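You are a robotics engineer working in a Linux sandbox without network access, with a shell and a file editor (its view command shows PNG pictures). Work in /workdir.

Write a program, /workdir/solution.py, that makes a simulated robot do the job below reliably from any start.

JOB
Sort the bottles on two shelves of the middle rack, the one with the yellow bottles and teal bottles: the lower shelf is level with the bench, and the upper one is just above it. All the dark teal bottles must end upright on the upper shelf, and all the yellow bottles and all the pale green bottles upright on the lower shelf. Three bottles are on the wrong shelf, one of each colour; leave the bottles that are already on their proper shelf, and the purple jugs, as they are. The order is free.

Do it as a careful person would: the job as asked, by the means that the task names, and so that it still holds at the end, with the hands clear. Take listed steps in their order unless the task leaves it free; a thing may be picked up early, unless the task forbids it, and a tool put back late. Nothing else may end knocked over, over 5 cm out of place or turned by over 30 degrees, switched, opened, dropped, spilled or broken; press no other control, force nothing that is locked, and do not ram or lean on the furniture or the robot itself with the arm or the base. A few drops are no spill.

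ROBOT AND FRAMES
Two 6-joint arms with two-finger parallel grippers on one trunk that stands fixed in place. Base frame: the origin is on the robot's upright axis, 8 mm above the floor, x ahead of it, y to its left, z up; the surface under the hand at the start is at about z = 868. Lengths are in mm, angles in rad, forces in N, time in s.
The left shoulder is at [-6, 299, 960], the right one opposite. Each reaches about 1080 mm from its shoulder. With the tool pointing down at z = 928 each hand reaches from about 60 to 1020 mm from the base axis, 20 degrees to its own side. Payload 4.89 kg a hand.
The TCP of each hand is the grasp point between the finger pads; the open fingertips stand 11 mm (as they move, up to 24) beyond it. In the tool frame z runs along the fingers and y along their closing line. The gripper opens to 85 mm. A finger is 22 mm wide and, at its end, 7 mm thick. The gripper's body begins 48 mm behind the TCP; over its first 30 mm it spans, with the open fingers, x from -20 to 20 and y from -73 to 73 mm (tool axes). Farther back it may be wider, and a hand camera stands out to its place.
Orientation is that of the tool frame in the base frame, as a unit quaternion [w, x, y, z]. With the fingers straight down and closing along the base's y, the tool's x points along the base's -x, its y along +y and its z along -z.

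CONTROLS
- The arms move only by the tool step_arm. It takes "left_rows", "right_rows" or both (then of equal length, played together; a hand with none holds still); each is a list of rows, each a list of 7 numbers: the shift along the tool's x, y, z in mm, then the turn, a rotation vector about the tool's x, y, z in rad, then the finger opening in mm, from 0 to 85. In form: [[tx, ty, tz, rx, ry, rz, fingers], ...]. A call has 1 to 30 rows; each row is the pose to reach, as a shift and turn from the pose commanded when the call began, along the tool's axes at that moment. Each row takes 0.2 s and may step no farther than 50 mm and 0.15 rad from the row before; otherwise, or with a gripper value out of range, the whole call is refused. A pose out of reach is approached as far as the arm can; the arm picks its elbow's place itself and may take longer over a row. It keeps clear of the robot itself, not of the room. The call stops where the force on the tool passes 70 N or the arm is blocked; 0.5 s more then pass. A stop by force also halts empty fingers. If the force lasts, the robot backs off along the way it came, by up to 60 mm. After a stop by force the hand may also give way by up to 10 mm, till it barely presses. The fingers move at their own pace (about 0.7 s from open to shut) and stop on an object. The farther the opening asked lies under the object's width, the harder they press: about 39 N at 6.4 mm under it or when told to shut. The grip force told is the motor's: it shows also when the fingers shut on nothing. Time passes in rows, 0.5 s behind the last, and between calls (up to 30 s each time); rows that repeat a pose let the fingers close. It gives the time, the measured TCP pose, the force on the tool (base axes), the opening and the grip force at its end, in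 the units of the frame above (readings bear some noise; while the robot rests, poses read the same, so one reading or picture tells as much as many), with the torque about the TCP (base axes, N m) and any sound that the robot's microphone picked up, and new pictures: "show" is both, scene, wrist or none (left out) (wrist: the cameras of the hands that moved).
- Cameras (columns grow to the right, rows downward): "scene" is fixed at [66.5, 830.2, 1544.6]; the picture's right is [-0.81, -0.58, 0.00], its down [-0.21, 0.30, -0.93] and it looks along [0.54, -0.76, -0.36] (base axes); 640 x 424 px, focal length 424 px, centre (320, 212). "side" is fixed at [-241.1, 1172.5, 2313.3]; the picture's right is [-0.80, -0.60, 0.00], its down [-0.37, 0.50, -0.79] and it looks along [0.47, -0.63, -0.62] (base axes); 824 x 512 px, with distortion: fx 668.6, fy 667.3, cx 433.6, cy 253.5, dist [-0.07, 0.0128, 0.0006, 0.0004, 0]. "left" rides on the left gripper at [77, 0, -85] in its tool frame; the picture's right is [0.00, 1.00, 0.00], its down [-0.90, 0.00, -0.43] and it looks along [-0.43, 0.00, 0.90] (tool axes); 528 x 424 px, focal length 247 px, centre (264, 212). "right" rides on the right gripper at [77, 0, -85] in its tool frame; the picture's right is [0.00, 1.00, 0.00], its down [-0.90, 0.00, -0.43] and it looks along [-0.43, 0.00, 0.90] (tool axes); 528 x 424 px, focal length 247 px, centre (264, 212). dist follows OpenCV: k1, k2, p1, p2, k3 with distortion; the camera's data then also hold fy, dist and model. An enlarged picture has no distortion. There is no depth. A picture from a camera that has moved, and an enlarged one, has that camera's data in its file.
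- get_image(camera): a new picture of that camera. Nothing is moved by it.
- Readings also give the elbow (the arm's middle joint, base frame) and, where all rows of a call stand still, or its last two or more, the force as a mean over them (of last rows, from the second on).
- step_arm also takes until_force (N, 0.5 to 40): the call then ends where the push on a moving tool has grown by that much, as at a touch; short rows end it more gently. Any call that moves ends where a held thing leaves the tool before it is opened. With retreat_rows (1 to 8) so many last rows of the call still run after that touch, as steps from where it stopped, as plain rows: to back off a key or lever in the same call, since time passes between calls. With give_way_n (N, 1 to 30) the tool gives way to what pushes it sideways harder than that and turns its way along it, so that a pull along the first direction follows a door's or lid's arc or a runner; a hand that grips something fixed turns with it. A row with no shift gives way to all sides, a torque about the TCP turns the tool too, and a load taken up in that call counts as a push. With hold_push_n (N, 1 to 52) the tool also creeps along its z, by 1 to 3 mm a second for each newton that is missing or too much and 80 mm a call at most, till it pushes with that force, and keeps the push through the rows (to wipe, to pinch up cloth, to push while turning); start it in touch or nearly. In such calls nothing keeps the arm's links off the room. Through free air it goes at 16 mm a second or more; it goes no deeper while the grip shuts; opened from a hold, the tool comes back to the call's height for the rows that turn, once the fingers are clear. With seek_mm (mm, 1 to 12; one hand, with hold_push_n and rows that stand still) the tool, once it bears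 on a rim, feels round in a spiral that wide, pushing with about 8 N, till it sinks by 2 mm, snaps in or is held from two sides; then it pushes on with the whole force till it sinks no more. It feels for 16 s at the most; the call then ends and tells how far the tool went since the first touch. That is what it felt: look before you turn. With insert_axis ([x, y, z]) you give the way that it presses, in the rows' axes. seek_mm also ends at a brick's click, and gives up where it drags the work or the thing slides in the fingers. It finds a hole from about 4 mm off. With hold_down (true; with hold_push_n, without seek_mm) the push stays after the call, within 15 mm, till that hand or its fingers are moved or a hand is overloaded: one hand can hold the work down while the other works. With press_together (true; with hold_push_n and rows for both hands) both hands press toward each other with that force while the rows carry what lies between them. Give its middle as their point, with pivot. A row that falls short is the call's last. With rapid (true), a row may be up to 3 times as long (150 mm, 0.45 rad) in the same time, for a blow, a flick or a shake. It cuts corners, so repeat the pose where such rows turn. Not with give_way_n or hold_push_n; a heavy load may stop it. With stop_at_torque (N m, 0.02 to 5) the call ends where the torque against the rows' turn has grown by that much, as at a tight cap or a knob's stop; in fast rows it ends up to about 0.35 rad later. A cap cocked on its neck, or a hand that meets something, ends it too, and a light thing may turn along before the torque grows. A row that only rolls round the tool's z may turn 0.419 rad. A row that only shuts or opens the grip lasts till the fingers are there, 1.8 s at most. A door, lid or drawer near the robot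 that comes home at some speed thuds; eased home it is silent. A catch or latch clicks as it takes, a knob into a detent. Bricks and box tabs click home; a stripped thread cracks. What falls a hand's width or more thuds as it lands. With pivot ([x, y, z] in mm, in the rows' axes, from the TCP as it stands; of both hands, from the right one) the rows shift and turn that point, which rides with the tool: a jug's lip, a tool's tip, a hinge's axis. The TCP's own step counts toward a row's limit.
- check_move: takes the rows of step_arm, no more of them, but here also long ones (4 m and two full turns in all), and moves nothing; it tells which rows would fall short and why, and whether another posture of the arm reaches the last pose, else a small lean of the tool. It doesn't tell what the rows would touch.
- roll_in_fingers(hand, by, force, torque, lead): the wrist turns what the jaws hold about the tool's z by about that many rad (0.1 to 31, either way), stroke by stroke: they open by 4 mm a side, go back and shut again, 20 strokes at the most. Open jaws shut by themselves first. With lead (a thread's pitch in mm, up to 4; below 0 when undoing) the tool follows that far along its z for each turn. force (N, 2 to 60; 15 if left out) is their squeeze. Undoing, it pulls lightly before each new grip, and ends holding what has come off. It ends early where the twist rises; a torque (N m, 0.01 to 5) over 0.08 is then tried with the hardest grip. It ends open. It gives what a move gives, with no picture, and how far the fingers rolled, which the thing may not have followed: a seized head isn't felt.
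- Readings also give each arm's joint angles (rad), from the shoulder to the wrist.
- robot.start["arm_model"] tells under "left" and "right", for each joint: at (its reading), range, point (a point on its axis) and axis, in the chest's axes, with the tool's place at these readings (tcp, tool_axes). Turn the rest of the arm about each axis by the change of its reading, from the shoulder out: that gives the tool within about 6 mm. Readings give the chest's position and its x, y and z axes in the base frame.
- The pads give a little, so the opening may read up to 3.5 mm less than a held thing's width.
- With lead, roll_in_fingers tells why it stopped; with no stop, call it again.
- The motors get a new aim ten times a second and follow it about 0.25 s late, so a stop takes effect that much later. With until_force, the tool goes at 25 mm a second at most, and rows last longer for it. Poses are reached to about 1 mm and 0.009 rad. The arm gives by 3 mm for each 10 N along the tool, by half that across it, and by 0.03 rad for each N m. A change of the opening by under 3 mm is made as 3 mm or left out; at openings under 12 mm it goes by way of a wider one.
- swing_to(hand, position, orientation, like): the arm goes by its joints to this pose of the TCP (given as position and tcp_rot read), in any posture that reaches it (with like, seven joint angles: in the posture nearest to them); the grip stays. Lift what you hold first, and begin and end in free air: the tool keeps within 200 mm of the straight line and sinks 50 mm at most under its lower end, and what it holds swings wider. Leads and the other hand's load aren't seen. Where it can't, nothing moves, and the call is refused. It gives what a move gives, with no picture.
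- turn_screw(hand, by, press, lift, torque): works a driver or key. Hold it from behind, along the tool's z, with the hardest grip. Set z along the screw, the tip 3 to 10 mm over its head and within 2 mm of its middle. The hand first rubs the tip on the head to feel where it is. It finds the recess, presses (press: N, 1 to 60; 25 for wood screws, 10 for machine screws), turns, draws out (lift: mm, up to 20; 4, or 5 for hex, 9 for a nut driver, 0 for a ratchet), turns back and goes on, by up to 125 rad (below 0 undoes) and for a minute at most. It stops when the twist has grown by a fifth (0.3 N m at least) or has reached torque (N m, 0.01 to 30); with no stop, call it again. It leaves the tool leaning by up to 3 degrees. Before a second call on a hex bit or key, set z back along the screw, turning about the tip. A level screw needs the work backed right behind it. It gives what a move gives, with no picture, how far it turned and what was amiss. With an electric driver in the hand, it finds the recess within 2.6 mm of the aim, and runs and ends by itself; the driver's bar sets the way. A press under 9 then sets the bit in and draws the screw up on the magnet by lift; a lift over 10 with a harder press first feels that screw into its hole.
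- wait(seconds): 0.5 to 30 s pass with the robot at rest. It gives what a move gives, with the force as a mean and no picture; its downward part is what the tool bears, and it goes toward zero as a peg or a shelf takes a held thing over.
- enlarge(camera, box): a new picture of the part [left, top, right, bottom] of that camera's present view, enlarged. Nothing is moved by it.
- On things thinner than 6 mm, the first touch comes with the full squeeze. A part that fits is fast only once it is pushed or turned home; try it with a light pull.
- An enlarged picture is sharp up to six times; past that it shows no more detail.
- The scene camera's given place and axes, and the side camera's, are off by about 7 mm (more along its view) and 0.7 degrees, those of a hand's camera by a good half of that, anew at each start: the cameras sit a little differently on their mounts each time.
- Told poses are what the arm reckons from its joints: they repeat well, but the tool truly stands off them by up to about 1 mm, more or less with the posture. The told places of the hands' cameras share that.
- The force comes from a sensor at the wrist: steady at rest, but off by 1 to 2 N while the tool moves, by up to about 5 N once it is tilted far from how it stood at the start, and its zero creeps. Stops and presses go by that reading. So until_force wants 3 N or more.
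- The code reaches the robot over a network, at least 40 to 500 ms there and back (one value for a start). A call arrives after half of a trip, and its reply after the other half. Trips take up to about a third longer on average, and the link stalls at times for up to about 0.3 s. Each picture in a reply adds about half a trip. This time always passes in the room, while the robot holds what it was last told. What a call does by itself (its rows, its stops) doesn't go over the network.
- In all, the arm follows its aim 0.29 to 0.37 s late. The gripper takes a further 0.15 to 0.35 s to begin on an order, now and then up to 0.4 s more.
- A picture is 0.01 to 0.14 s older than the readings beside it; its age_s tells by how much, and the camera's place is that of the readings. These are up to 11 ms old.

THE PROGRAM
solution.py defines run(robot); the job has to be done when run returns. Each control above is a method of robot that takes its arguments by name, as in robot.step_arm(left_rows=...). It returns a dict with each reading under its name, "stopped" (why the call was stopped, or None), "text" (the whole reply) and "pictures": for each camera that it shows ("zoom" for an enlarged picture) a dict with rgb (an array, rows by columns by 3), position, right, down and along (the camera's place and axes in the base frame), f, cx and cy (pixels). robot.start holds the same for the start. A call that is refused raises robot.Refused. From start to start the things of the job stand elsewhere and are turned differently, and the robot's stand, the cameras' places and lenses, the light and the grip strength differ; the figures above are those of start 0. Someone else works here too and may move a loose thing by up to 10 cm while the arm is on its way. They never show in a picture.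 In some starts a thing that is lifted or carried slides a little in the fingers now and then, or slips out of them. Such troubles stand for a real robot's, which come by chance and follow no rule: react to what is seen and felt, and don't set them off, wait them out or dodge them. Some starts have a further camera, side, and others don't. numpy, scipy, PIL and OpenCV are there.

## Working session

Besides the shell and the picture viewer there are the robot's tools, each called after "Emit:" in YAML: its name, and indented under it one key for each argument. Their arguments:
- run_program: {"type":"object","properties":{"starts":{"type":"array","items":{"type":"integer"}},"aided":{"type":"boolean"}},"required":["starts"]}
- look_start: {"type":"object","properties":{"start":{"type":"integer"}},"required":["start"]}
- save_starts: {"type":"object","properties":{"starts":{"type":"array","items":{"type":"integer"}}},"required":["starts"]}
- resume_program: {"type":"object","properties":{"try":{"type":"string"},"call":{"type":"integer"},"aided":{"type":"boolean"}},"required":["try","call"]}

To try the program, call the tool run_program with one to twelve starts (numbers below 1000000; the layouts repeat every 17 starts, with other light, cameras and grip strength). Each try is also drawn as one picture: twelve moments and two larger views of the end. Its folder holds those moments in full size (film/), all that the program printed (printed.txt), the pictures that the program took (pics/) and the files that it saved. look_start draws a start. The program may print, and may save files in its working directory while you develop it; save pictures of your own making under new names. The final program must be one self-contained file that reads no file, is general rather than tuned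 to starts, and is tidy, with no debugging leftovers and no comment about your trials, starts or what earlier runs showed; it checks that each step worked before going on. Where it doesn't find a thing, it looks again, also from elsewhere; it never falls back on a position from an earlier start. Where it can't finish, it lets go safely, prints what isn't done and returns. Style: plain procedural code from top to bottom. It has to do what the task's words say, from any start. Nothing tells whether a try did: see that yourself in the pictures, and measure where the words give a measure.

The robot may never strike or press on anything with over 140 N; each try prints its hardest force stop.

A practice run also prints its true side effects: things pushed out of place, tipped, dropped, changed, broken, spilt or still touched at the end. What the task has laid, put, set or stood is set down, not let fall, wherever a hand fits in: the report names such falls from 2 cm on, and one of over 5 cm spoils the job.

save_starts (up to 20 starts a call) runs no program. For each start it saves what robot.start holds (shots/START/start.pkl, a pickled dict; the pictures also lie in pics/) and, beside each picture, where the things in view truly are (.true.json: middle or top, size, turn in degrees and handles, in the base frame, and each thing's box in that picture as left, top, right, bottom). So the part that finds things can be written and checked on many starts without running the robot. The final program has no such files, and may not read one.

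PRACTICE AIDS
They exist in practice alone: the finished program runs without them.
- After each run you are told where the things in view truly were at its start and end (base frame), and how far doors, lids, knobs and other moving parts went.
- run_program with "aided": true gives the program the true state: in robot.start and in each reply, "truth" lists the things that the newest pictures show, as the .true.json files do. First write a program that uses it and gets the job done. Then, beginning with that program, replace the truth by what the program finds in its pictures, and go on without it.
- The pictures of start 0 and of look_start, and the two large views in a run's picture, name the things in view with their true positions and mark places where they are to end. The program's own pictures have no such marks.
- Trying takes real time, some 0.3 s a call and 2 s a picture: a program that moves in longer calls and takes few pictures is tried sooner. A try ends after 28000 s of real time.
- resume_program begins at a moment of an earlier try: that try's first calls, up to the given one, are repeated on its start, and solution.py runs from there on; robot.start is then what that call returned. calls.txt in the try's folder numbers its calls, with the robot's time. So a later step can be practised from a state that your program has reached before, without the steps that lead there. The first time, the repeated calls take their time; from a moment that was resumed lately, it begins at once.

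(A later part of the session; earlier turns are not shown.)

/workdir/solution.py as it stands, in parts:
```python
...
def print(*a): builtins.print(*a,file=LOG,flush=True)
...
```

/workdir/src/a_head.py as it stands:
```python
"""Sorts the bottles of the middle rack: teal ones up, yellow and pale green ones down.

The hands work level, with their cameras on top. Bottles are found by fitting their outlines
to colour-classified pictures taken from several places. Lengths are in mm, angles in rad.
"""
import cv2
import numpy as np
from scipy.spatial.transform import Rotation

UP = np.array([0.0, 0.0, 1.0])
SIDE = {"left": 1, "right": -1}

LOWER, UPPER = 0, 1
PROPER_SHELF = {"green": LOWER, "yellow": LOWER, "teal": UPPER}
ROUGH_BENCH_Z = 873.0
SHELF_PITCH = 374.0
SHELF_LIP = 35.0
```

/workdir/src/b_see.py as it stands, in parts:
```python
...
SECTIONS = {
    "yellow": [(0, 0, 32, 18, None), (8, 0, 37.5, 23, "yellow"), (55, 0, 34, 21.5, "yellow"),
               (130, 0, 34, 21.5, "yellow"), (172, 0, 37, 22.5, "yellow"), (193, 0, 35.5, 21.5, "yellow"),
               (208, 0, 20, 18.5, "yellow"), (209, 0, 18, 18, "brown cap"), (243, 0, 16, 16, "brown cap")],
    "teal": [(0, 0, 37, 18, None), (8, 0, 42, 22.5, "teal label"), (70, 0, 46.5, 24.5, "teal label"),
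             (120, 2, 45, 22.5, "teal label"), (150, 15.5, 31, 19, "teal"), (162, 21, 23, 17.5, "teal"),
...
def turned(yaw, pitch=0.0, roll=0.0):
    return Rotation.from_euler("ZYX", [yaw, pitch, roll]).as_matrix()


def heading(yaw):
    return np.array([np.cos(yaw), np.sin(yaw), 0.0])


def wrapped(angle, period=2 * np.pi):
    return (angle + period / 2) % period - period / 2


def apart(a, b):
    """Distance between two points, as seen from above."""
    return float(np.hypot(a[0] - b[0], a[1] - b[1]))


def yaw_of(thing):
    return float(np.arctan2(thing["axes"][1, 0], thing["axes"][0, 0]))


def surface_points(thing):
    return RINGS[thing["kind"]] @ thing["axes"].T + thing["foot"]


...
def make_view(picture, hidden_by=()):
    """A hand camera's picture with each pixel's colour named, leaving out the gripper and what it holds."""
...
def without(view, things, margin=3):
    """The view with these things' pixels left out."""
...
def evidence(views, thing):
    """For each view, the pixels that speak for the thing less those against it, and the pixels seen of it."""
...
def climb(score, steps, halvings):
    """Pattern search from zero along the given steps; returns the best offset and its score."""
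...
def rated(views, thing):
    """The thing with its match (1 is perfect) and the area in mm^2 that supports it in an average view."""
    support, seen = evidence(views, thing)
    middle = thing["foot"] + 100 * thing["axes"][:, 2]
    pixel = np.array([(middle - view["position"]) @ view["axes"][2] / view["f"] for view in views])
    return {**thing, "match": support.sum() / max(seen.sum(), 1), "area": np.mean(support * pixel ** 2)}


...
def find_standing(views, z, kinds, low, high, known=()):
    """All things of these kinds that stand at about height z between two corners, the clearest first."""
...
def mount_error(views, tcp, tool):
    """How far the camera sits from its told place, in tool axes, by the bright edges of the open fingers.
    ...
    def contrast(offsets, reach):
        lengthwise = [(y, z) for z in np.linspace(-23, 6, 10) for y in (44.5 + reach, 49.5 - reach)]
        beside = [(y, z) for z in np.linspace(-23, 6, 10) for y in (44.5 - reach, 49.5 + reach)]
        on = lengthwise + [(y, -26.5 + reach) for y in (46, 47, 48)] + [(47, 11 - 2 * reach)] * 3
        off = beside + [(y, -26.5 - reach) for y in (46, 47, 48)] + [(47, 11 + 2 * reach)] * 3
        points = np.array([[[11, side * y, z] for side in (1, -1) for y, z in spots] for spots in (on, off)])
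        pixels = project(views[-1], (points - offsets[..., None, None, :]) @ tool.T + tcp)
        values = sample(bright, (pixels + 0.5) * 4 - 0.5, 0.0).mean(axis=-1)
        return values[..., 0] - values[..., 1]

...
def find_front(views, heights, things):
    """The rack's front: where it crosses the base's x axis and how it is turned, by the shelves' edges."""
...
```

View /tmp/m.png

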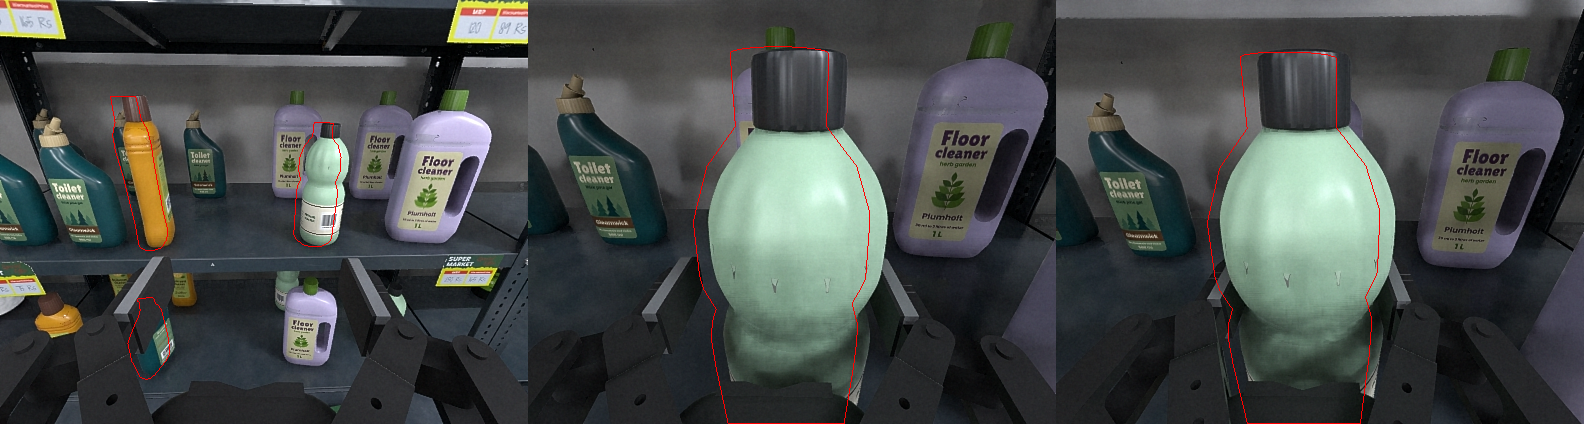

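```bash
cd /workdir; sed -i 's/(47, 11 - 2 \* reach)/(47, 8 - 2 * reach)/; s/(47, 11 + 2 \* reach)/(47, 8 + 2 * reach)/' src/b_see.py
cat >> src/a_head.py <<'E'
HEADROOM = 300.0        # from a shelf up to the price cards that hang from the next one

OPEN, SHUT = 85.0, 0.0
FAST, CARRY, SLOW = 240.0, 200.0, 100.0         # top speeds, mm/s
GRIP_HEIGHT = {"green": 114.0, "yellow": 120.0, "teal": 100.0}
COLLAR = np.array([21.0, 0.0, 184.0])           # the teal bottle's round neck, from its foot
LIFT = 20.0
OUTSIDE = -95.0         # depth in the rack at which a hand and its bottle are clear of the shelves

HAND_LENGTH, WRIST_RISE, WRIST_OFFSET, ARM_LENGTH = 242.0, 100.0, 134.0, 817.0
E
cat > src/c_arm.py <<'E'


# ---------------------------------------------------------------- moving the arms

def level(yaw, pitch=0.0):
    """Tool axes with the fingers along yaw, dipped by pitch, and the camera on top."""
    return turned(yaw, pitch) @ np.array([[0.0, 0.0, 1.0], [0.0, -1.0, 0.0], [1.0, 0.0, 0.0]])


def pose(rig, hand):
    w, x, y, z = rig["now"][hand + "_tcp_rot"]
    return np.array(rig["now"][hand + "_position"], float), Rotation.from_quat([x, y, z, w]).as_matrix()


def width(rig, hand):
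    return rig["now"][hand + "_grip_width"]


def is_holding(rig, hand):
    return rig["grip"][hand] == SHUT and width(rig, hand) > 15


def glide(rig, hand, position, tool, speed=FAST, **options):
    """One straight move with a soft start and end; returns why it was stopped, if it was."""
    start, axes = pose(rig, hand)
    shift = axes.T @ (position - start)
    turn = Rotation.from_matrix(axes.T @ tool).as_rotvec()
    length = max(np.linalg.norm(shift), 340 * np.linalg.norm(turn))
    count = int(np.ceil(1.5 * length / (0.2 * speed))) + 1
    if count > 30:
        halfway = axes @ Rotation.from_rotvec(turn / 2).as_matrix()
        return (glide(rig, hand, (start + position) / 2, halfway, speed, **options)
                or glide(rig, hand, position, tool, speed, **options))
    time = np.arange(1, count + 1) / count
    rows = np.c_[np.outer(time ** 2 * (3 - 2 * time), np.r_[shift, turn]), np.full(count, rig["grip"][hand])]
    rig["now"] = rig["robot"].step_arm(**{hand + "_rows": rows.tolist()}, **options)
    return rig["now"]["stopped"]


def move(rig, hand, position, tool, speed=FAST, tolerance=4.0):
    """A straight move that has to arrive."""
    for _ in range(3):
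        stopped = glide(rig, hand, position, tool, speed)
        if stopped:
            raise RuntimeError(stopped)
        if np.linalg.norm(pose(rig, hand)[0] - position) < tolerance:
            return
    raise RuntimeError(f"the {hand} hand fell short of its aim")


def set_grip(rig, hand, opening):
    if rig["grip"][hand] != opening:
        rig["grip"][hand] = float(opening)
        rig["now"] = rig["robot"].step_arm(**{hand + "_rows": [[0.0] * 6 + [float(opening)]]})


def look(rig, hand, hidden_by=()):
    picture = dict(rig["robot"].get_image(camera=hand)["pictures"][hand])
    picture["position"] = picture["position"] + pose(rig, hand)[1] @ rig["mount"][hand]
    return make_view(picture, hidden_by)


def tool_at(rig, hand, joints):
    """The TCP and tool axes at these joint angles."""
    model = rig["model"][hand]
    turn, shift = np.eye(3), np.array(rig["now"]["chest position"], float)
    for axis, point, zero, angle in zip(model["axis"], model["point"], model["at"], joints):
        joint = Rotation.from_rotvec(np.array(axis) * (angle - zero)).as_matrix()
        shift = shift + turn @ (point - joint @ point)
        turn = turn @ joint
    return turn @ model["tcp"] + shift, turn @ np.transpose(model["tool_axes"])


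def swing(rig, hand, goal):
    """Goes to a posture by the joints, in stages, so that the tool stays in the free air over the bench."""
    start = np.array(rig["now"][hand + "_joint angles"])
    for share in (1 / 3, 2 / 3, 1):
        joints = start + share * (np.array(goal) - start)
        position, tool = tool_at(rig, hand, joints)
        rig["now"] = rig["robot"].swing_to(hand=hand, position=position.tolist(), like=joints.tolist(),
                                           orientation=np.roll(Rotation.from_matrix(tool).as_quat(), 1).tolist())
        if np.abs(rig["now"][hand + "_joint angles"] - joints).max() > 0.2:
            raise RuntimeError(f"the {hand} wrist did not turn over")


def level_hands(rig):
    """Draws both hands back, and turns their wrists over so that they point at the rack."""
    for hand, side in SIDE.items():
        move(rig, hand, np.array([380.0, side * 300.0, 1400.0]), np.diag([-1.0, 1.0, -1.0]), tolerance=30)
    for hand in SIDE:
        swing(rig, hand, [0.0, -0.5, 0.0, 1.7, -0.37, -1.57, 0.0])


def park(rig, hand):
    place = np.array([440.0, SIDE[hand] * 540.0, 1400.0])
    if np.linalg.norm(pose(rig, hand)[0] - place) > 40:
        move(rig, hand, place, level(SIDE[hand] * 0.6), tolerance=40)


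def make_way_for(rig, hand):
    park(rig, "right" if hand == "left" else "left")
E
cat > src/d_plan.py <<'E'


# ---------------------------------------------------------------- planning

def depth_of(rack, points):
    """How far behind the shelves' front edge."""
    return (points - rack["origin"]) @ heading(rack["yaw"])


def along_of(rack, points):
    """How far to the left along the shelves' front edge."""
    return (points - rack["origin"]) @ heading(rack["yaw"] + np.pi / 2)


def rack_point(rack, depth, along, z):
    return rack["origin"] + turned(rack["yaw"]) @ [depth, along, z]


def shelf_of(rack, point):
    return UPPER if point[2] > rack["z"][UPPER] - 40 else LOWER


def is_sorted(rack, thing):
    return (shelf_of(rack, thing["foot"]) == PROPER_SHELF[thing["kind"]] and thing["axes"][2, 2] > 0.95
            and depth_of(rack, thing["foot"]) > 40)


def all_but(things, thing):
    return [other for other in things if other is not thing]


def footprint(thing):
    """Circles (x, y, radius) that cover the thing as seen from above."""
    sections = SECTIONS[thing["kind"]]
    if thing["axes"][2, 2] > 0.95:
        sections = [max(sections, key=lambda section: section[2])]
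    return [[*(thing["foot"] + thing["axes"] @ [shift + end * (length - thickness), 0, z])[:2], thickness + 2]
            for z, shift, length, thickness, _ in sections for end in (-1, 1)]


def breadth(thing, yaws):
    """The thing's width at its grip height between fingers that point along each of the yaws."""
    heights = np.array([section[0] for section in SECTIONS[thing["kind"]]])
    points = surface_points(thing)[np.abs(heights - GRIP_HEIGHT[thing["kind"]]) <= 30].reshape(-1, 3)
    return np.ptp(points[:, :2] @ np.array([-np.sin(yaws), np.cos(yaws)]), axis=0)


def wrist_frame(rig, hand, tcp, along):
    """The wrist's middle, its up and outward directions, and the arm's spare reach, for a hand along this line."""
    base = np.add(rig["model"][hand]["point"][0], rig["now"]["chest position"])
    wrist = tcp - HAND_LENGTH * along
    x, y = wrist[..., 0] - base[0], wrist[..., 1] - base[1]
    plane = np.arctan2(y, x) + SIDE[hand] * np.arcsin(np.minimum(WRIST_OFFSET / np.hypot(x, y), 1))
    left = np.stack([-np.sin(plane), np.cos(plane), 0 * plane], axis=-1)
    up = np.cross(along, left)
    up = up / np.linalg.norm(up, axis=-1, keepdims=True)
    outward = SIDE[hand] * left
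    spare = ARM_LENGTH - np.linalg.norm(wrist + WRIST_RISE * up + WRIST_OFFSET * outward - base, axis=-1)
    return wrist, up, outward, spare


def ease(rig, rack, things, hand, tcps, yaws, pitch, opening, load=0.0):
    """How comfortably a hand gets straight in to each TCP (rows) at each yaw (columns).

    It is 0 at best, and minus infinity where the arm does not reach or would touch something.
    """
    tcps = np.reshape(tcps, (-1, 1, 3))
    ahead = np.stack([np.cos(yaws), np.sin(yaws), 0 * yaws], axis=-1)
    left = np.cross(UP, ahead)
    along = np.cos(pitch) * ahead - np.sin(pitch) * UP
    wrist, up, outward, spare = wrist_frame(rig, hand, tcps, along)
    half = np.reshape(opening, (-1, 1)) / 2
    finger = [(-8, half + 4, 6), (15, half + 5, 9), (40, half + 18, 13), (80, 54, 14)]
    balls = [(tcps - back * along + side * out * left, radius) for back, out, radius in finger for side in (1, -1)]
    balls += [(tcps - back * along, 42) for back in (110, 170, 250)] + [(tcps + 0 * along, load)]
    balls += [(wrist + WRIST_RISE * up + out * outward, radius) for out, radius in ((0, 55), (80, 44), (145, 44))]
    circles = np.reshape([circle for thing in things for circle in footprint(thing)], (-1, 3))
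    floor = rack["z"][shelf_of(rack, tcps[0, 0])]
    room = np.full(spare.shape, np.inf)
    for centre, radius in balls:
        offset = circles[:, :2] - centre[..., None, :2]
        before = np.maximum((offset * ahead[:, None, :2]).sum(axis=-1), 0)
        beside = (offset * left[:, None, :2]).sum(axis=-1)
        to_things = np.min(np.hypot(before, beside) - circles[:, 2], axis=-1, initial=np.inf)
        height = centre[..., 2] - floor
        to_shelves = np.maximum(-depth_of(rack, centre) - 12, np.minimum(height, HEADROOM - LIFT - height))
        to_bench = centre[..., 2] - rack["z"][LOWER] - 15
        room = np.minimum(room, np.min([to_things, to_shelves, to_bench], axis=0) - radius)
    comfort = (-80 * np.exp(-room / 18) - 40 * np.exp(-np.maximum(spare, 0) / 20)
               - 25 * (yaws - rack["yaw"]) ** 2 - 40 * abs(pitch))
    return np.where((room > 3) & (spare > 4), comfort, -np.inf)


def best_move(rig, rack, things, thing, shelf, pitches, wished):
    """The most comfortable way for one hand to stand the thing on a shelf, near one of the wished places."""
    kind, others = thing["kind"], all_but(things, thing)
    rise = GRIP_HEIGHT[kind] * UP
    yaws = rack["yaw"] + np.linspace(-0.75, 0.75, 31)
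    openings = np.minimum(breadth(thing, yaws) + 26, OPEN)
    askew = np.abs(wrapped(yaws - yaw_of(thing), np.pi))
    must_turn = (askew > 0.2) & (kind == "teal")
    openings[must_turn] = 75.0
    awkward = {"green": 0 * askew, "yellow": np.minimum(60 * askew ** 2, 6 + 120 * (np.pi / 2 - askew) ** 2),
               "teal": np.where(must_turn, 30 + 5 * askew, 300 * askew ** 2)}[kind]
    spots = np.array([rack_point(rack, depth, along, rack["z"][shelf]) for depth in (70, 95, 130)
                      for along in np.arange(*rack["span"], 15)])
    remote = 0.03 * np.min([np.linalg.norm((spots - place)[:, :2], axis=1) for place in wished], axis=0)
    remote = remote + 0.1 * np.abs(depth_of(rack, spots) - 85)
    best = None
    for hand in SIDE:
        for pitch in pitches:
            picks = ease(rig, rack, others, hand, thing["foot"] + rise, yaws, pitch, openings)[0] - awkward
            pick = picks.argmax()
            if np.isinf(picks[pick]):
                continue
            places = ease(rig, rack, others, hand, spots + rise, yaws[1::2], pitch, openings[pick] + 12, 58)
            places = places - remote[:, None]
            spot, place = np.unravel_index(places.argmax(), places.shape)
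            worth = picks[pick] + places[spot, place]
            if np.isfinite(worth) and (best is None or worth > best["worth"]):
                best = {"worth": worth, "thing": thing, "hand": hand, "pitch": pitch, "yaw": yaws[pick],
                        "opening": openings[pick], "must_turn": must_turn[pick],
                        "spot": spots[spot], "spot_yaw": yaws[1::2][place]}
    return best


def best_order(rig, rack, things, strays, first=None):
    """The worth and the moves of the most comfortable order in which to sort the strays."""
    best = (-1000.0 * len(strays), [])
    for thing in [first] if first else strays:
        fellows = [other["foot"] for other in things if other["kind"] == thing["kind"] and is_sorted(rack, other)]
        plan = best_move(rig, rack, things, thing, PROPER_SHELF[thing["kind"]], (0.0, -0.12),
                         fellows or [thing["foot"]])
        if plan:
            placed = {**thing, "foot": plan["spot"], "axes": turned(plan["spot_yaw"] - plan["yaw"]) @ thing["axes"]}
            worth, rest = best_order(rig, rack, all_but(things, thing) + [placed], all_but(strays, thing))
            if worth + plan["worth"] > best[0]:
                best = (worth + plan["worth"], [plan] + rest)
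    return best


def next_move(rig, rack, strays, first=None):
    """The next move: to a bottle's proper shelf, or else to a handier place on the shelf where it is."""
    plans = best_order(rig, rack, rack["things"], strays, first)[1]
    for thing in [first] if first else strays:
        if not any(plans):
            handy = rack_point(rack, 0, np.sign(thing["foot"][1]) * 120, 0)
            plans = [best_move(rig, rack, rack["things"], thing, shelf_of(rack, thing["foot"]),
                               (0.0, -0.15, -0.3, -0.45), [handy])]
    return plans[0]


def best_turn(rig, rack, thing, wanted):
    """The hand, its pitch and its two yaws that turn a teal bottle by its neck, as far as wanted if they can."""
    yaws = rack["yaw"] + np.linspace(-0.9, 0.9, 37)
    neck = thing["foot"] + thing["axes"] @ COLLAR
    pitch = -0.17
    options = []
    for hand in SIDE:
        comfort = ease(rig, rack, all_but(rack["things"], thing), hand,
                       [neck, thing["foot"] + turned(wanted) @ (neck - thing["foot"])], yaws, pitch, 70.0).min(axis=0)
        for start, end in np.ndindex(len(yaws), len(yaws)):
            worst = comfort[min(start, end):max(start, end) + 1].min()
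            left_over = abs(wanted - yaws[end] + yaws[start])
            if np.isfinite(worst) and left_over < abs(wanted) - 0.1:
                options.append((worst - 150 * left_over, hand, pitch, yaws[start], yaws[end]))
    if not options:
        raise RuntimeError("there is no room to turn the teal bottle")
    return max(options)[1:]
E
cat > src/e_job.py <<'E'


# ---------------------------------------------------------------- looking at the rack

def survey_views(rig, spread):
    """Views of both shelves from both hands, by shelf. Each camera's mount is gauged on the way."""
    views = {LOWER: [], UPPER: []}
    for hand, side in SIDE.items():
        make_way_for(rig, hand)
        set_grip(rig, hand, OPEN)
        rig["mount"][hand] = np.zeros(3)
        own = []
        for shelf, y in ((UPPER, 250), (UPPER, 60), (LOWER, 60), (LOWER, 230)):
            place = np.array([440 + spread / 2, side * (y + spread), ROUGH_BENCH_Z + shelf * SHELF_PITCH + 190])
            move(rig, hand, place, level(0.0), tolerance=60)
            own.append(look(rig, hand))
            views[shelf].append(own[-1])
        tcp, tool = pose(rig, hand)
        rig["mount"][hand] = mount_error(own, tcp, tool)
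        for view in own:
            view["position"] = view["position"] + tool @ rig["mount"][hand]
    return views


def survey(rig, spread=0.0):
    """The rack: its front edge, the heights of the two shelves, and the things on them and on the bench."""
    views = survey_views(rig, spread)
    things, heights = [], []
    for shelf in (LOWER, UPPER):
        found = find_standing(views[shelf], ROUGH_BENCH_Z + shelf * SHELF_PITCH, SECTIONS, (540, -800), (1300, 800))
        if len(found) < 2:
            return None
        things += found
        heights.append(float(np.median([thing["foot"][2] for thing in found])))
    x, yaw = find_front(views[LOWER] + views[UPPER], heights, found)
    rack = {"origin": np.array([x, 0.0, 0.0]), "yaw": yaw, "z": heights, "things": things}
    alongs = [along_of(rack, thing["foot"]) for thing in found]
    rack["span"] = (min(alongs), max(alongs))
    return rack


def strays_in(rack):
    """For each colour, the most clearly seen bottle on the wrong shelf."""
    wrong = [thing for thing in rack["things"] if thing["kind"] in PROPER_SHELF and thing["match"] > 0.4
             and shelf_of(rack, thing["foot"]) != PROPER_SHELF[thing["kind"]]]
    return {thing["kind"]: thing for thing in sorted(wrong, key=lambda thing: thing["area"])}


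def refresh(rack, views, place, reach):
    """Brings the list of things up to date round a place; returns those that were seen there."""
    shelf = shelf_of(rack, place)
    seen = find_standing(views, rack["z"][shelf], SECTIONS, place[:2] - reach, place[:2] + reach)
    rest = [without(view, seen) for view in views]
    kept = [old for old in rack["things"] if shelf_of(rack, old["foot"]) != shelf
            or all(apart(old["foot"], new["foot"]) > 45 for new in seen)
            and (apart(old["foot"], place) > reach or rated(rest, old)["area"] > -1500)]
    rack["things"] = kept + seen
    return seen


def within_reach(rig, hand, place, yaw):
    """The place, drawn toward the arm's own side until a level hand gets there."""
    while wrist_frame(rig, hand, place, heading(yaw))[3] < 25:
        home = np.array([450.0, SIDE[hand] * 250.0, place[2]])
        place = place + 0.05 * (home - place)
    return place


def look_closely(rig, rack, hand, thing, slants=(0.35, -0.35)):
    """Looks from two sides at where the bottle should stand; returns it as it is now, or None."""
    make_way_for(rig, hand)
    set_grip(rig, hand, OPEN)
    views = []
    for slant in slants:
        way = heading(rack["yaw"] - SIDE[hand] * slant)
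        back = max(210.0, (depth_of(rack, thing["foot"]) - OUTSIDE) / np.cos(slant))
        yaw = rack["yaw"] - SIDE[hand] * (slant + 0.1)
        place = within_reach(rig, hand, thing["foot"] - back * way + 150 * UP, yaw)
        move(rig, hand, place, level(yaw), tolerance=60)
        views.append(look(rig, hand))
    others = all_but(rack["things"], thing)
    rack["things"] = others
    seen = [new for new in refresh(rack, views, thing["foot"], 210) if new["kind"] == thing["kind"]
            and new["match"] > 0.45 and apart(new["foot"], thing["foot"]) < 170
            and all(np.linalg.norm(new["foot"] - old["foot"]) > 45 for old in others if old["kind"] == new["kind"])]
    return min(seen, key=lambda new: apart(new["foot"], thing["foot"]), default=None)


def shift_seen(view, thing, tool):
    """How far the thing is from where it is thought to be by this one view, in tool axes, and its match there."""
    def shifted(offset):
        return {**thing, "foot": thing["foot"] + tool @ offset}

    steps = [[0, 4, 0], [6, 0, 0], [0, 0, 6], [-3, 0, 6]]
    offset = climb(lambda offset: evidence([view], shifted(offset))[0].sum(), steps, 4)[0]
    return offset, rated([view], shifted(offset))["match"]


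# ---------------------------------------------------------------- handling a bottle

def way_out(rack, tcp, yaw, least=0.0):
    """The place outside the rack straight behind a hand."""
    return tcp - heading(yaw) * max((depth_of(rack, tcp) - OUTSIDE) / np.cos(yaw - rack["yaw"]), least)


def take(rig, rack, hand, thing, grip, yaw, pitch, opening):
    """Goes in with an eye on the bottle and shuts the fingers at the grip point; returns the hold."""
    tool = level(yaw, pitch)
    make_way_for(rig, hand)
    entry = way_out(rack, grip, yaw, 105)
    move(rig, hand, entry, tool)
    if apart(entry, grip) > 150:
        if shift_seen(look(rig, hand), thing, tool)[1] < 0.35:
            raise RuntimeError(f"the {thing['kind']} bottle has been moved")
        move(rig, hand, grip - 105 * heading(yaw), tool, CARRY)
    offset, match = shift_seen(look(rig, hand), thing, tool)
    if match < 0.35 or abs(offset[1]) > 10 or abs(offset[2]) > 16:
        raise RuntimeError(f"the {thing['kind']} bottle has been moved")
    grip = grip + offset[1] * tool[:, 1]
    thing = {**thing, "foot": thing["foot"] + offset[1] * tool[:, 1]}
    set_grip(rig, hand, opening)
    if abs(offset[1]) > 2.5:
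        move(rig, hand, grip - 90 * heading(yaw), tool, SLOW)
    move(rig, hand, grip, tool, SLOW)
    offset, match = shift_seen(look(rig, hand), thing, tool)
    if match < 0.25 or abs(offset[1]) > 10 or abs(offset[2]) > 16:
        raise RuntimeError(f"the {thing['kind']} bottle is not between the fingers")
    set_grip(rig, hand, SHUT)
    if not 26 < width(rig, hand) < 78:
        raise RuntimeError(f"the fingers did not shut on the {thing['kind']} bottle")
    if 38 < width(rig, hand) < 52:
        thing = {**thing, "axes": turned(wrapped(yaw - yaw_of(thing), np.pi)) @ thing["axes"]}
    tcp, tool = pose(rig, hand)
    return {"kind": thing["kind"], "foot": tool.T @ (thing["foot"] - tcp), "axes": tool.T @ thing["axes"],
            "bias": shift_seen(look(rig, hand), thing, tool)[0], "slid": np.zeros(3)}


def held_thing(rig, hand, hold):
    tcp, tool = pose(rig, hand)
    return {"kind": hold["kind"], "foot": tcp + tool @ (hold["foot"] + hold["slid"]), "axes": tool @ hold["axes"]}


def check_hold(rig, hand, hold):
    """Makes sure that the bottle is still held and notes how far it has slid in the fingers."""
    if not is_holding(rig, hand):
        raise RuntimeError(f"the {hold['kind']} bottle slipped out")
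    tool = pose(rig, hand)[1]
    thing = held_thing(rig, hand, hold)
    offset, match = shift_seen(look(rig, hand), {**thing, "foot": thing["foot"] + tool @ hold["bias"]}, tool)
    if match > 0.25:
        hold["slid"] = hold["slid"] + offset * [1, 0, 1]


def carry(rig, hand, hold, foot, tool, speed, tolerance=4.0):
    """Brings the held bottle's foot to a place."""
    move(rig, hand, foot - tool @ (hold["foot"] + hold["slid"]), tool, speed, tolerance)
    check_hold(rig, hand, hold)


def lower(rig, hand, gap):
    """Lowers the hand until what it holds rests on a surface that is about gap below; tells whether it does."""
    tcp, tool = pose(rig, hand)
    for force in (4.0, 5.0):
        touched = glide(rig, hand, tcp - (gap + 14) * UP, tool, 25.0, until_force=force)
        if touched and tcp[2] - pose(rig, hand)[0][2] > gap - 8:
            break
    return bool(touched)


def set_down(rig, rack, hand, hold, opening):
    """Stands the held bottle on the shelf under it, lets go and backs out; returns it as it should stand."""
    foot = held_thing(rig, hand, hold)["foot"]
    floor = rack["z"][shelf_of(rack, foot)]
    if not lower(rig, hand, foot[2] - floor):
        raise RuntimeError(f"no shelf was felt under the {hold['kind']} bottle")
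    thing = held_thing(rig, hand, hold)
    thing["foot"][2] = floor
    set_grip(rig, hand, min(max(opening, width(rig, hand) + 22), OPEN))
    back_out(rig, rack, hand, 110)
    return thing


def back_out(rig, rack, hand, least=0.0):
    tcp, tool = pose(rig, hand)
    place = way_out(rack, tcp, np.arctan2(tool[1, 2], tool[0, 2]), least)
    if apart(place, tcp) > 5:
        move(rig, hand, place, tool, CARRY, tolerance=15)


def turn_bottle(rig, rack, plan):
    """Turns a teal bottle on its spot by the neck, as it is too broad for the fingers but for its narrow side."""
    thing = plan["thing"]
    hand, pitch, start, end = best_turn(rig, rack, thing, wrapped(plan["yaw"] - yaw_of(thing), np.pi))
    plan["hand"] = hand
    hold = take(rig, rack, hand, thing, thing["foot"] + thing["axes"] @ COLLAR, start, pitch, 70.0)
    foot = held_thing(rig, hand, hold)["foot"] + 8 * UP
    carry(rig, hand, hold, foot, level(start, pitch), SLOW)
    carry(rig, hand, hold, foot, level(end, pitch), CARRY)
    return set_down(rig, rack, hand, hold, 70.0)


def check_spot(rig, rack, plan, hold):
    """On the way, looks past the held bottle at its new place, which has to be free still."""
    hand, spot = plan["hand"], plan["spot"]
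    grip = spot + GRIP_HEIGHT[hold["kind"]] * UP
    yaw = rack["yaw"] - 0.1 * SIDE[hand]
    lookouts = [rack_point(rack, OUTSIDE - 15, along_of(rack, spot) + side * 185 + 30 * SIDE[hand], grip[2] + 45)
                for side in (1, -1)]
    lookouts = [place for place in lookouts if wrist_frame(rig, hand, place, level(yaw, plan["pitch"])[:, 2])[3] > 10
                and rack["span"][0] - 60 < along_of(rack, place) < rack["span"][1] + 60]
    if lookouts:
        place = min(lookouts, key=lambda lookout: apart(lookout, pose(rig, hand)[0]))
        move(rig, hand, place, level(yaw, plan["pitch"]), CARRY, tolerance=15)
        refresh(rack, [look(rig, hand, [held_thing(rig, hand, hold)])], spot, 110)
    return np.isfinite(ease(rig, rack, all_but(rack["things"], plan["thing"]), hand, grip,
                            np.array([plan["spot_yaw"]]), plan["pitch"], plan["opening"], 48)[0, 0])


def move_bottle(rig, rack, plan):
    """Takes the bottle out of the rack and stands it on its new spot."""
    thing, hand, pitch = plan["thing"], plan["hand"], plan["pitch"]
    grip = thing["foot"] + GRIP_HEIGHT[thing["kind"]] * UP
    hold = take(rig, rack, hand, thing, grip, plan["yaw"], pitch, plan["opening"])
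    foot = held_thing(rig, hand, hold)["foot"]
    tool = level(plan["yaw"], pitch)
    for _ in range(3):
        if held_thing(rig, hand, hold)["foot"][2] < foot[2] + LIFT - 6:
            carry(rig, hand, hold, foot + LIFT * UP, tool, SLOW / 2)
    if np.linalg.norm(hold["slid"]) > 25:
        return set_down(rig, rack, hand, hold, plan["opening"])
    carry(rig, hand, hold, way_out(rack, foot, plan["yaw"]) + 2 * LIFT * UP, tool, SLOW)
    spot, yaw = (plan["spot"], plan["spot_yaw"]) if check_spot(rig, rack, plan, hold) else (foot, plan["yaw"])
    tool = level(yaw, pitch)
    for _ in range(3):
        carry(rig, hand, hold, way_out(rack, spot, yaw) + 2 * LIFT * UP, tool, CARRY, tolerance=8)
        if held_thing(rig, hand, hold)["foot"][2] > spot[2] + 1.5 * LIFT:
            break
    carry(rig, hand, hold, spot + 0.8 * LIFT * UP, tool, SLOW, tolerance=8)
    return set_down(rig, rack, hand, hold, plan["opening"])


def let_go(rig, rack, hand):
    """After a mishap: puts down whatever the hand holds and brings it out of the rack."""
    tcp, tool = pose(rig, hand)
    held = is_holding(rig, hand)
    if held:
        shelf = shelf_of(rack, tcp)
        if depth_of(rack, tcp) < 25 and tcp[2] > rack["z"][LOWER] + 230:
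            back_out(rig, rack, hand)
            shelf, tcp = LOWER, np.r_[pose(rig, hand)[0][:2], rack["z"][LOWER] + 230]
            move(rig, hand, tcp, tool, CARRY, tolerance=30)
        glide(rig, hand, np.r_[tcp[:2], rack["z"][shelf] + 85], tool, 50.0, until_force=5.0)
    if rig["grip"][hand] == SHUT:
        set_grip(rig, hand, min(width(rig, hand) + 24, OPEN))
    back_out(rig, rack, hand, 110 if tcp[0] > 560 else 0)
    return tcp


def handle(rig, rack, strays, kind, hand):
    """One go at a stray bottle: looks, moves it, and looks where it stands now."""
    thing = look_closely(rig, rack, hand, strays[kind]) if kind != rig["just seen"] else strays[kind]
    if thing is None or is_sorted(rack, thing):
        return thing
    strays[kind] = thing
    plan = next_move(rig, rack, list(strays.values()), thing)
    if plan is None:
        return thing
    try:
        expected = turn_bottle(rig, rack, plan) if plan["must_turn"] else move_bottle(rig, rack, plan)
    except RuntimeError as mishap:
        print("Trying again:", mishap)
        was_shut = rig["grip"][plan["hand"]] == SHUT
        tcp = let_go(rig, rack, plan["hand"])
        expected = thing
        if was_shut:
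            z = rack["z"][shelf_of(rack, tcp)]
            expected = {**thing, "foot": rack_point(rack, max(depth_of(rack, tcp), 20), along_of(rack, tcp), z)}
    rack["things"] = all_but(rack["things"], thing) + [expected]
    strays[kind] = expected
    return look_closely(rig, rack, plan["hand"], expected)


def sort_bottles(rig, undone):
    """Does the job, and strikes each colour off the list once its bottle is seen to stand right."""
    level_hands(rig)
    rack, strays = None, {}
    for spread in (0.0, 110.0, -60.0):
        seen = survey(rig, spread)
        if seen and len(strays_in(seen)) > len(strays):
            rack, strays = seen, strays_in(seen)
        if len(strays) == len(PROPER_SHELF):
            break
    for _ in range(16):
        plan = next_move(rig, rack, list(strays.values())) if strays else None
        if plan is None:
            break
        kind = plan["thing"]["kind"]
        thing = handle(rig, rack, strays, kind, plan["hand"])
        rig["just seen"] = kind
        strays[kind] = thing
        if thing is None:
            del strays[kind]
        elif is_sorted(rack, thing):
            del strays[kind]
            undone.remove(kind)


def run(robot):
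    rig = {"robot": robot, "now": robot.start, "model": robot.start["arm_model"], "just seen": None,
           "grip": {hand: OPEN for hand in SIDE}, "mount": {hand: np.zeros(3) for hand in SIDE}}
    undone = list(PROPER_SHELF)
    try:
        sort_bottles(rig, undone)
    except (RuntimeError, robot.Refused) as mishap:
        print("Stopped:", mishap)
    if undone:
        print("Not done: the misplaced bottles of these colours are not sorted:", ", ".join(undone))
    else:
        print("All three bottles stand on their proper shelves.")
E
cat > dev/debug.py <<'E'


# ---- development wrapper
import pickle, time as _time, traceback
np.set_printoptions(suppress=True, precision=2, linewidth=200)
_LOG=open('log.txt','w'); _shots=[]; _st={}
_N={'yellow':'bathroom cleaner bottle','teal':'toilet cleaner bottle','green':'bleach bottle'}
def _log(*a): print(*a,file=_LOG,flush=True)
def _f(x):
    if isinstance(x,dict):
        if 'slid' in x: return 'hold(slid %s bias %s)'%(_f(x['slid']),_f(x['bias']))
        if 'kind' in x: return '%s(%s yaw %d up %.1f m %.2f)'%(x['kind'],_f(x['foot']),np.degrees(yaw_of(x)),x['axes'][2,2],x.get('match',0))
        if 'colours' in x or 'robot' in x: return ''
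        return '{'+' '.join(k+':'+_f(v) for k,v in x.items() if k!='things')+'}'
    if isinstance(x,np.ndarray): return ','.join('%.0f'%v for v in x) if x.ndim==1 else ''
    if isinstance(x,(list,tuple)): return '['+' '.join(map(_f,x))+']'
    if isinstance(x,(float,np.floating)): return '%.2f'%x
    return str(x)
def _true(k):
    t=[t for t in _st.get('truth') or [] if t['name']==_N.get(k)]
    return ' TRUE %d,%d,%d yaw %d tilt %d'%(*t[0]['centre'][:2],t[0]['foot_top_z'][0],wrapped(t[0]['yaw']+180,360),t[0]['tilt']) if t else ''
def _wrap(name):
    fn=globals()[name]
    def w(*a,**k):
        t=_time.process_time(); r=fn(*a,**k)
        kinds=[x['kind'] for x in (r,*a) if isinstance(x,dict) and 'kind' in x]
        extra=''
        if name in('check_hold','take'): extra=' w %.1f gf %.0f Fz %.1f '%(width(a[0],_st['hand']),a[0]['now'][_st['hand']+'_gripper_force'],a[0]['now'][_st['hand']+'_contact_force'][2])
        if name=='check_hold': extra+=_f(a[2])+_f(held_thing(*a[:3]))
        _log('%.0f'%_st.get('t',0),name,_f(r) if r is not None else '-',extra,_true(kinds[0]) if kinds and name!='shift_seen' else '','cpu %.0f'%(_time.process_time()-t) if _time.process_time()-t>2 else ''); return r
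    globals()[name]=w
for _n in 'survey mount_error next_move best_turn look_closely shift_seen take check_hold lower set_down check_spot let_go find_lying search_for stand_up plan_pickup'.split():
    if _n in globals(): _wrap(_n)
class _Proxy:
    def __init__(s,r): s.r=r; s.start=r.start; s.Refused=r.Refused
    def __getattr__(s,n):
        def call(**k):
            r=getattr(s.r,n)(**k); _st['truth']=r.get('truth'); _st['t']=r.get('t',_st.get('t',0)); _st['n']=_st.get('n',0)+1
            if 'left_position' in r: _st['now']=r
            for h in SIDE:
                if h+'_rows' in k: _st['hand']=h
            if r['stopped'] and 'as much as was asked' not in r['stopped']: _log('STOP call',_st['n'],r['stopped'],r[_st['hand']+'_position'],[_true(k) for k in _N])
            for l in r['text'].split('\n'):
                if 'sound' in l or 'thud' in l or 'heard' in l: _log('SOUND',l)
            if n=='get_image' and k['camera'] in SIDE:
                h=k['camera']; _shots.append(dict(t=_st['t'],n=_st['n'],hand=h,pic=r['pictures'][h],truth=r.get('truth'),tcp=_st['now'][h+'_position'],rot=_st['now'][h+'_tcp_rot'],w=_st['now'][h+'_grip_width']))
            return r
        return call
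_run=run
def run(robot):
    try: _run(_Proxy(robot))
    finally: pickle.dump(_shots,open('shots.pkl','wb'))
E
cat > build.sh <<'E'
#!/bin/sh
cd /workdir; cat src/*.py > solution.py; for f in "$@"; do cat dev/$f.py >> solution.py; done; python3 -m py_compile solution.py
E
chmod +x build.sh; ./build.sh debug; df -h /workdir | tail -1
```

```text
/dev/vda        252G  2.1G   80G   3% /
```

Emit:
run_program:
  starts: [3,16]
  aided: true

```text
start 3: the program ran to its end; ended at 111 s after 59 calls; force stops 0; side effects: none; picture: runs/007_start3/film.png
truly, at the start (base frame, mm): bathroom cleaner bottle middle [799.0, -16.0, 1355.0], turned 37.0 degrees; centre rack third shelf top [904.0, -88.0, 868.0], turned -95.0 degrees; toilet cleaner bottle middle [816.0, 105.0, 961.0], turned -101.0 degrees; centre rack fourth shelf top [904.0, -88.0, 1242.0], turned -95.0 degrees; bleach bottle middle [806.0, -243.0, 1342.0], turned -138.0 degrees; price card middle [734.0, 146.0, 1574.0], turned -95.0 degrees; price card middle [683.0, -385.0, 1575.0], turned -95.0 degrees; toilet cleaner cap middle [793.0, 184.0, 1435.0], turned -98.0 degrees
truly, at the end (base frame, mm): bathroom cleaner bottle middle [787.0, -68.0, 981.0], turned 5.0 degrees; centre rack third shelf top [904.0, -88.0, 868.0], turned -95.0 degrees; toilet cleaner bottle middle [816.0, 105.0, 961.0], turned -101.0 degrees; centre rack fourth shelf top [904.0, -88.0, 1242.0], turned -95.0 degrees; bleach bottle middle [806.0, -243.0, 1342.0], turned -138.0 degrees; bathroom cleaner cap middle [787.0, -68.0, 1093.0], turned 5.0 degrees; toilet cleaner cap middle [820.0, 125.0, 1061.0], turned -101.0 degrees; floor cleaner jug middle [777.0, -244.0, 989.0], turned -103.0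 degrees; floor cleaner cap middle [778.0, -238.0, 1107.0], turned -103.0 degrees; sponge middle [611.0, -286.0, 884.0]; bathroom cleaner bottle middle [808.0, 308.0, 981.0], turned -91.0 degrees; bathroom cleaner cap middle [808.0, 308.0, 1093.0], turned -91.0 degrees; price card middle [749.0, 303.0, 1205.0], turned -95.0 degrees; toilet cleaner bottle middle [790.0, 163.0, 1335.0], turned -98.0 degrees; bathroom cleaner bottle middle [1008.0, 96.0, 981.0], turned -97.0 degrees; bathroom cleaner cap middle [1008.0, 96.0, 1093.0], turned -97.0 degrees
truly, parts that move: spray bottle trigger turns from 0 (shut) to 20 (open) degrees: -0 at the start, -0 to -0 on the way, -0 at the end
Not done: the misplaced bottles of these colours are not sorted: green, teal

start 16: the program ran to its end; ended at 43 s after 26 calls; force stops 0; side effects: none; picture: runs/007_start16/film.png
truly, at the start (base frame, mm): bathroom cleaner bottle middle [912.0, -56.0, 1360.0], turned -124.0 degrees; centre rack third shelf top [1001.0, -180.0, 873.0], turned -93.0 degrees; toilet cleaner bottle middle [906.0, -14.0, 966.0], turned -92.0 degrees; centre rack fourth shelf top [1001.0, -180.0, 1247.0], turned -93.0 degrees; bleach bottle middle [948.0, -334.0, 1347.0], turned -57.0 degrees
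truly, at the end (base frame, mm): bathroom cleaner bottle middle [912.0, -56.0, 1360.0], turned -124.0 degrees; centre rack third shelf top [1001.0, -180.0, 873.0], turned -93.0 degrees; toilet cleaner bottle middle [906.0, -14.0, 966.0], turned -92.0 degrees; centre rack fourth shelf top [1001.0, -180.0, 1247.0], turned -93.0 degrees; bleach bottle middle [948.0, -334.0, 1347.0], turned -57.0 degrees; sponge middle [715.0, -389.0, 889.0]
Not done: the misplaced bottles of these colours are not sorted: green, yellow, teal
```

```bash
cd /workdir; cut -c1-210 runs/007_start3/log.txt | grep -v shift_seen; grep -e next_move -e STOP runs/007_start16/log.txt | cut -c1-210
```

```text
32 mount_error 4,3,2   
49 mount_error -4,-1,2   
49 survey {origin:723,0,0 yaw:-0.10 z:[868.46 1240.25] span:[-422.88 346.97]}   cpu 6
49 next_move {worth:-50.15 thing:yellow(797,-16,1242 yaw 38 up 1.0 m 0.84) hand:right pitch:0.00 yaw:0.35 opening:76.54 must_turn:False spot:787,-69,868 spot_yaw:0.00}   
62 look_closely yellow(802,-15,1240 yaw 38 up 1.0 m 0.91)   TRUE 799,-16,1242 yaw -143 tilt 0 
62 next_move {worth:-55.33 thing:yellow(802,-15,1240 yaw 38 up 1.0 m 0.91) hand:right pitch:0.00 yaw:0.30 opening:77.92 must_turn:False spot:787,-69,868 spot_yaw:0.00}   TRUE 799,-16,1242 yaw -143 tilt 0 
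76 take hold(slid 0,0,0 bias 7,3,-4)  w 49.2 gf 26 Fz -3.2   TRUE 798,-16,1242 yaw -150 tilt 0 
79 check_hold -  w 45.6 gf 27 Fz -8.7 hold(slid -25,0,2 bias 7,3,-4)yellow(803,-15,1235 yaw 17 up 1.0 m 0.00)  TRUE 797,-17,1243 yaw -155 tilt 0 
81 check_hold -  w 45.6 gf 27 Fz -9.3 hold(slid -24,0,1 bias 7,3,-4)yellow(801,-15,1261 yaw 17 up 1.0 m 0.00)  TRUE 796,-16,1269 yaw -155 tilt 0 
86 check_hold -  w 44.4 gf 28 Fz -9.2 hold(slid -26,0,-1 bias 7,3,-4)yellow(619,-71,1279 yaw 17 up 1.0 m 0.00)  TRUE 615,-73,1287 yaw -158 tilt 1 
90 check_spot True   TRUE 619,101,895 yaw -175 tilt 1 
93 check_hold -  w 44.4 gf 27 Fz -9.9 hold(slid -25,0,-3 bias 7,3,-4)yellow(617,-70,909 yaw 0 up 1.0 m 0.00)  TRUE 616,-70,916 yaw -175 tilt 1 
97 check_hold -  w 44.4 gf 27 Fz -9.9 hold(slid -25,0,0 bias 7,3,-4)yellow(790,-68,884 yaw 0 up 1.0 m 0.00)  TRUE 786,-69,892 yaw -175 tilt 1 
101 lower True   
105 set_down yellow(790,-68,868 yaw 0 up 1.0 m 0.00)   TRUE 787,-68,868 yaw -175 tilt 0 
111 look_closely yellow(783,-68,868 yaw 4 up 1.0 m 0.90)   TRUE 787,-68,868 yaw -175 tilt 0 
111 next_move -   
43 next_move -   
```

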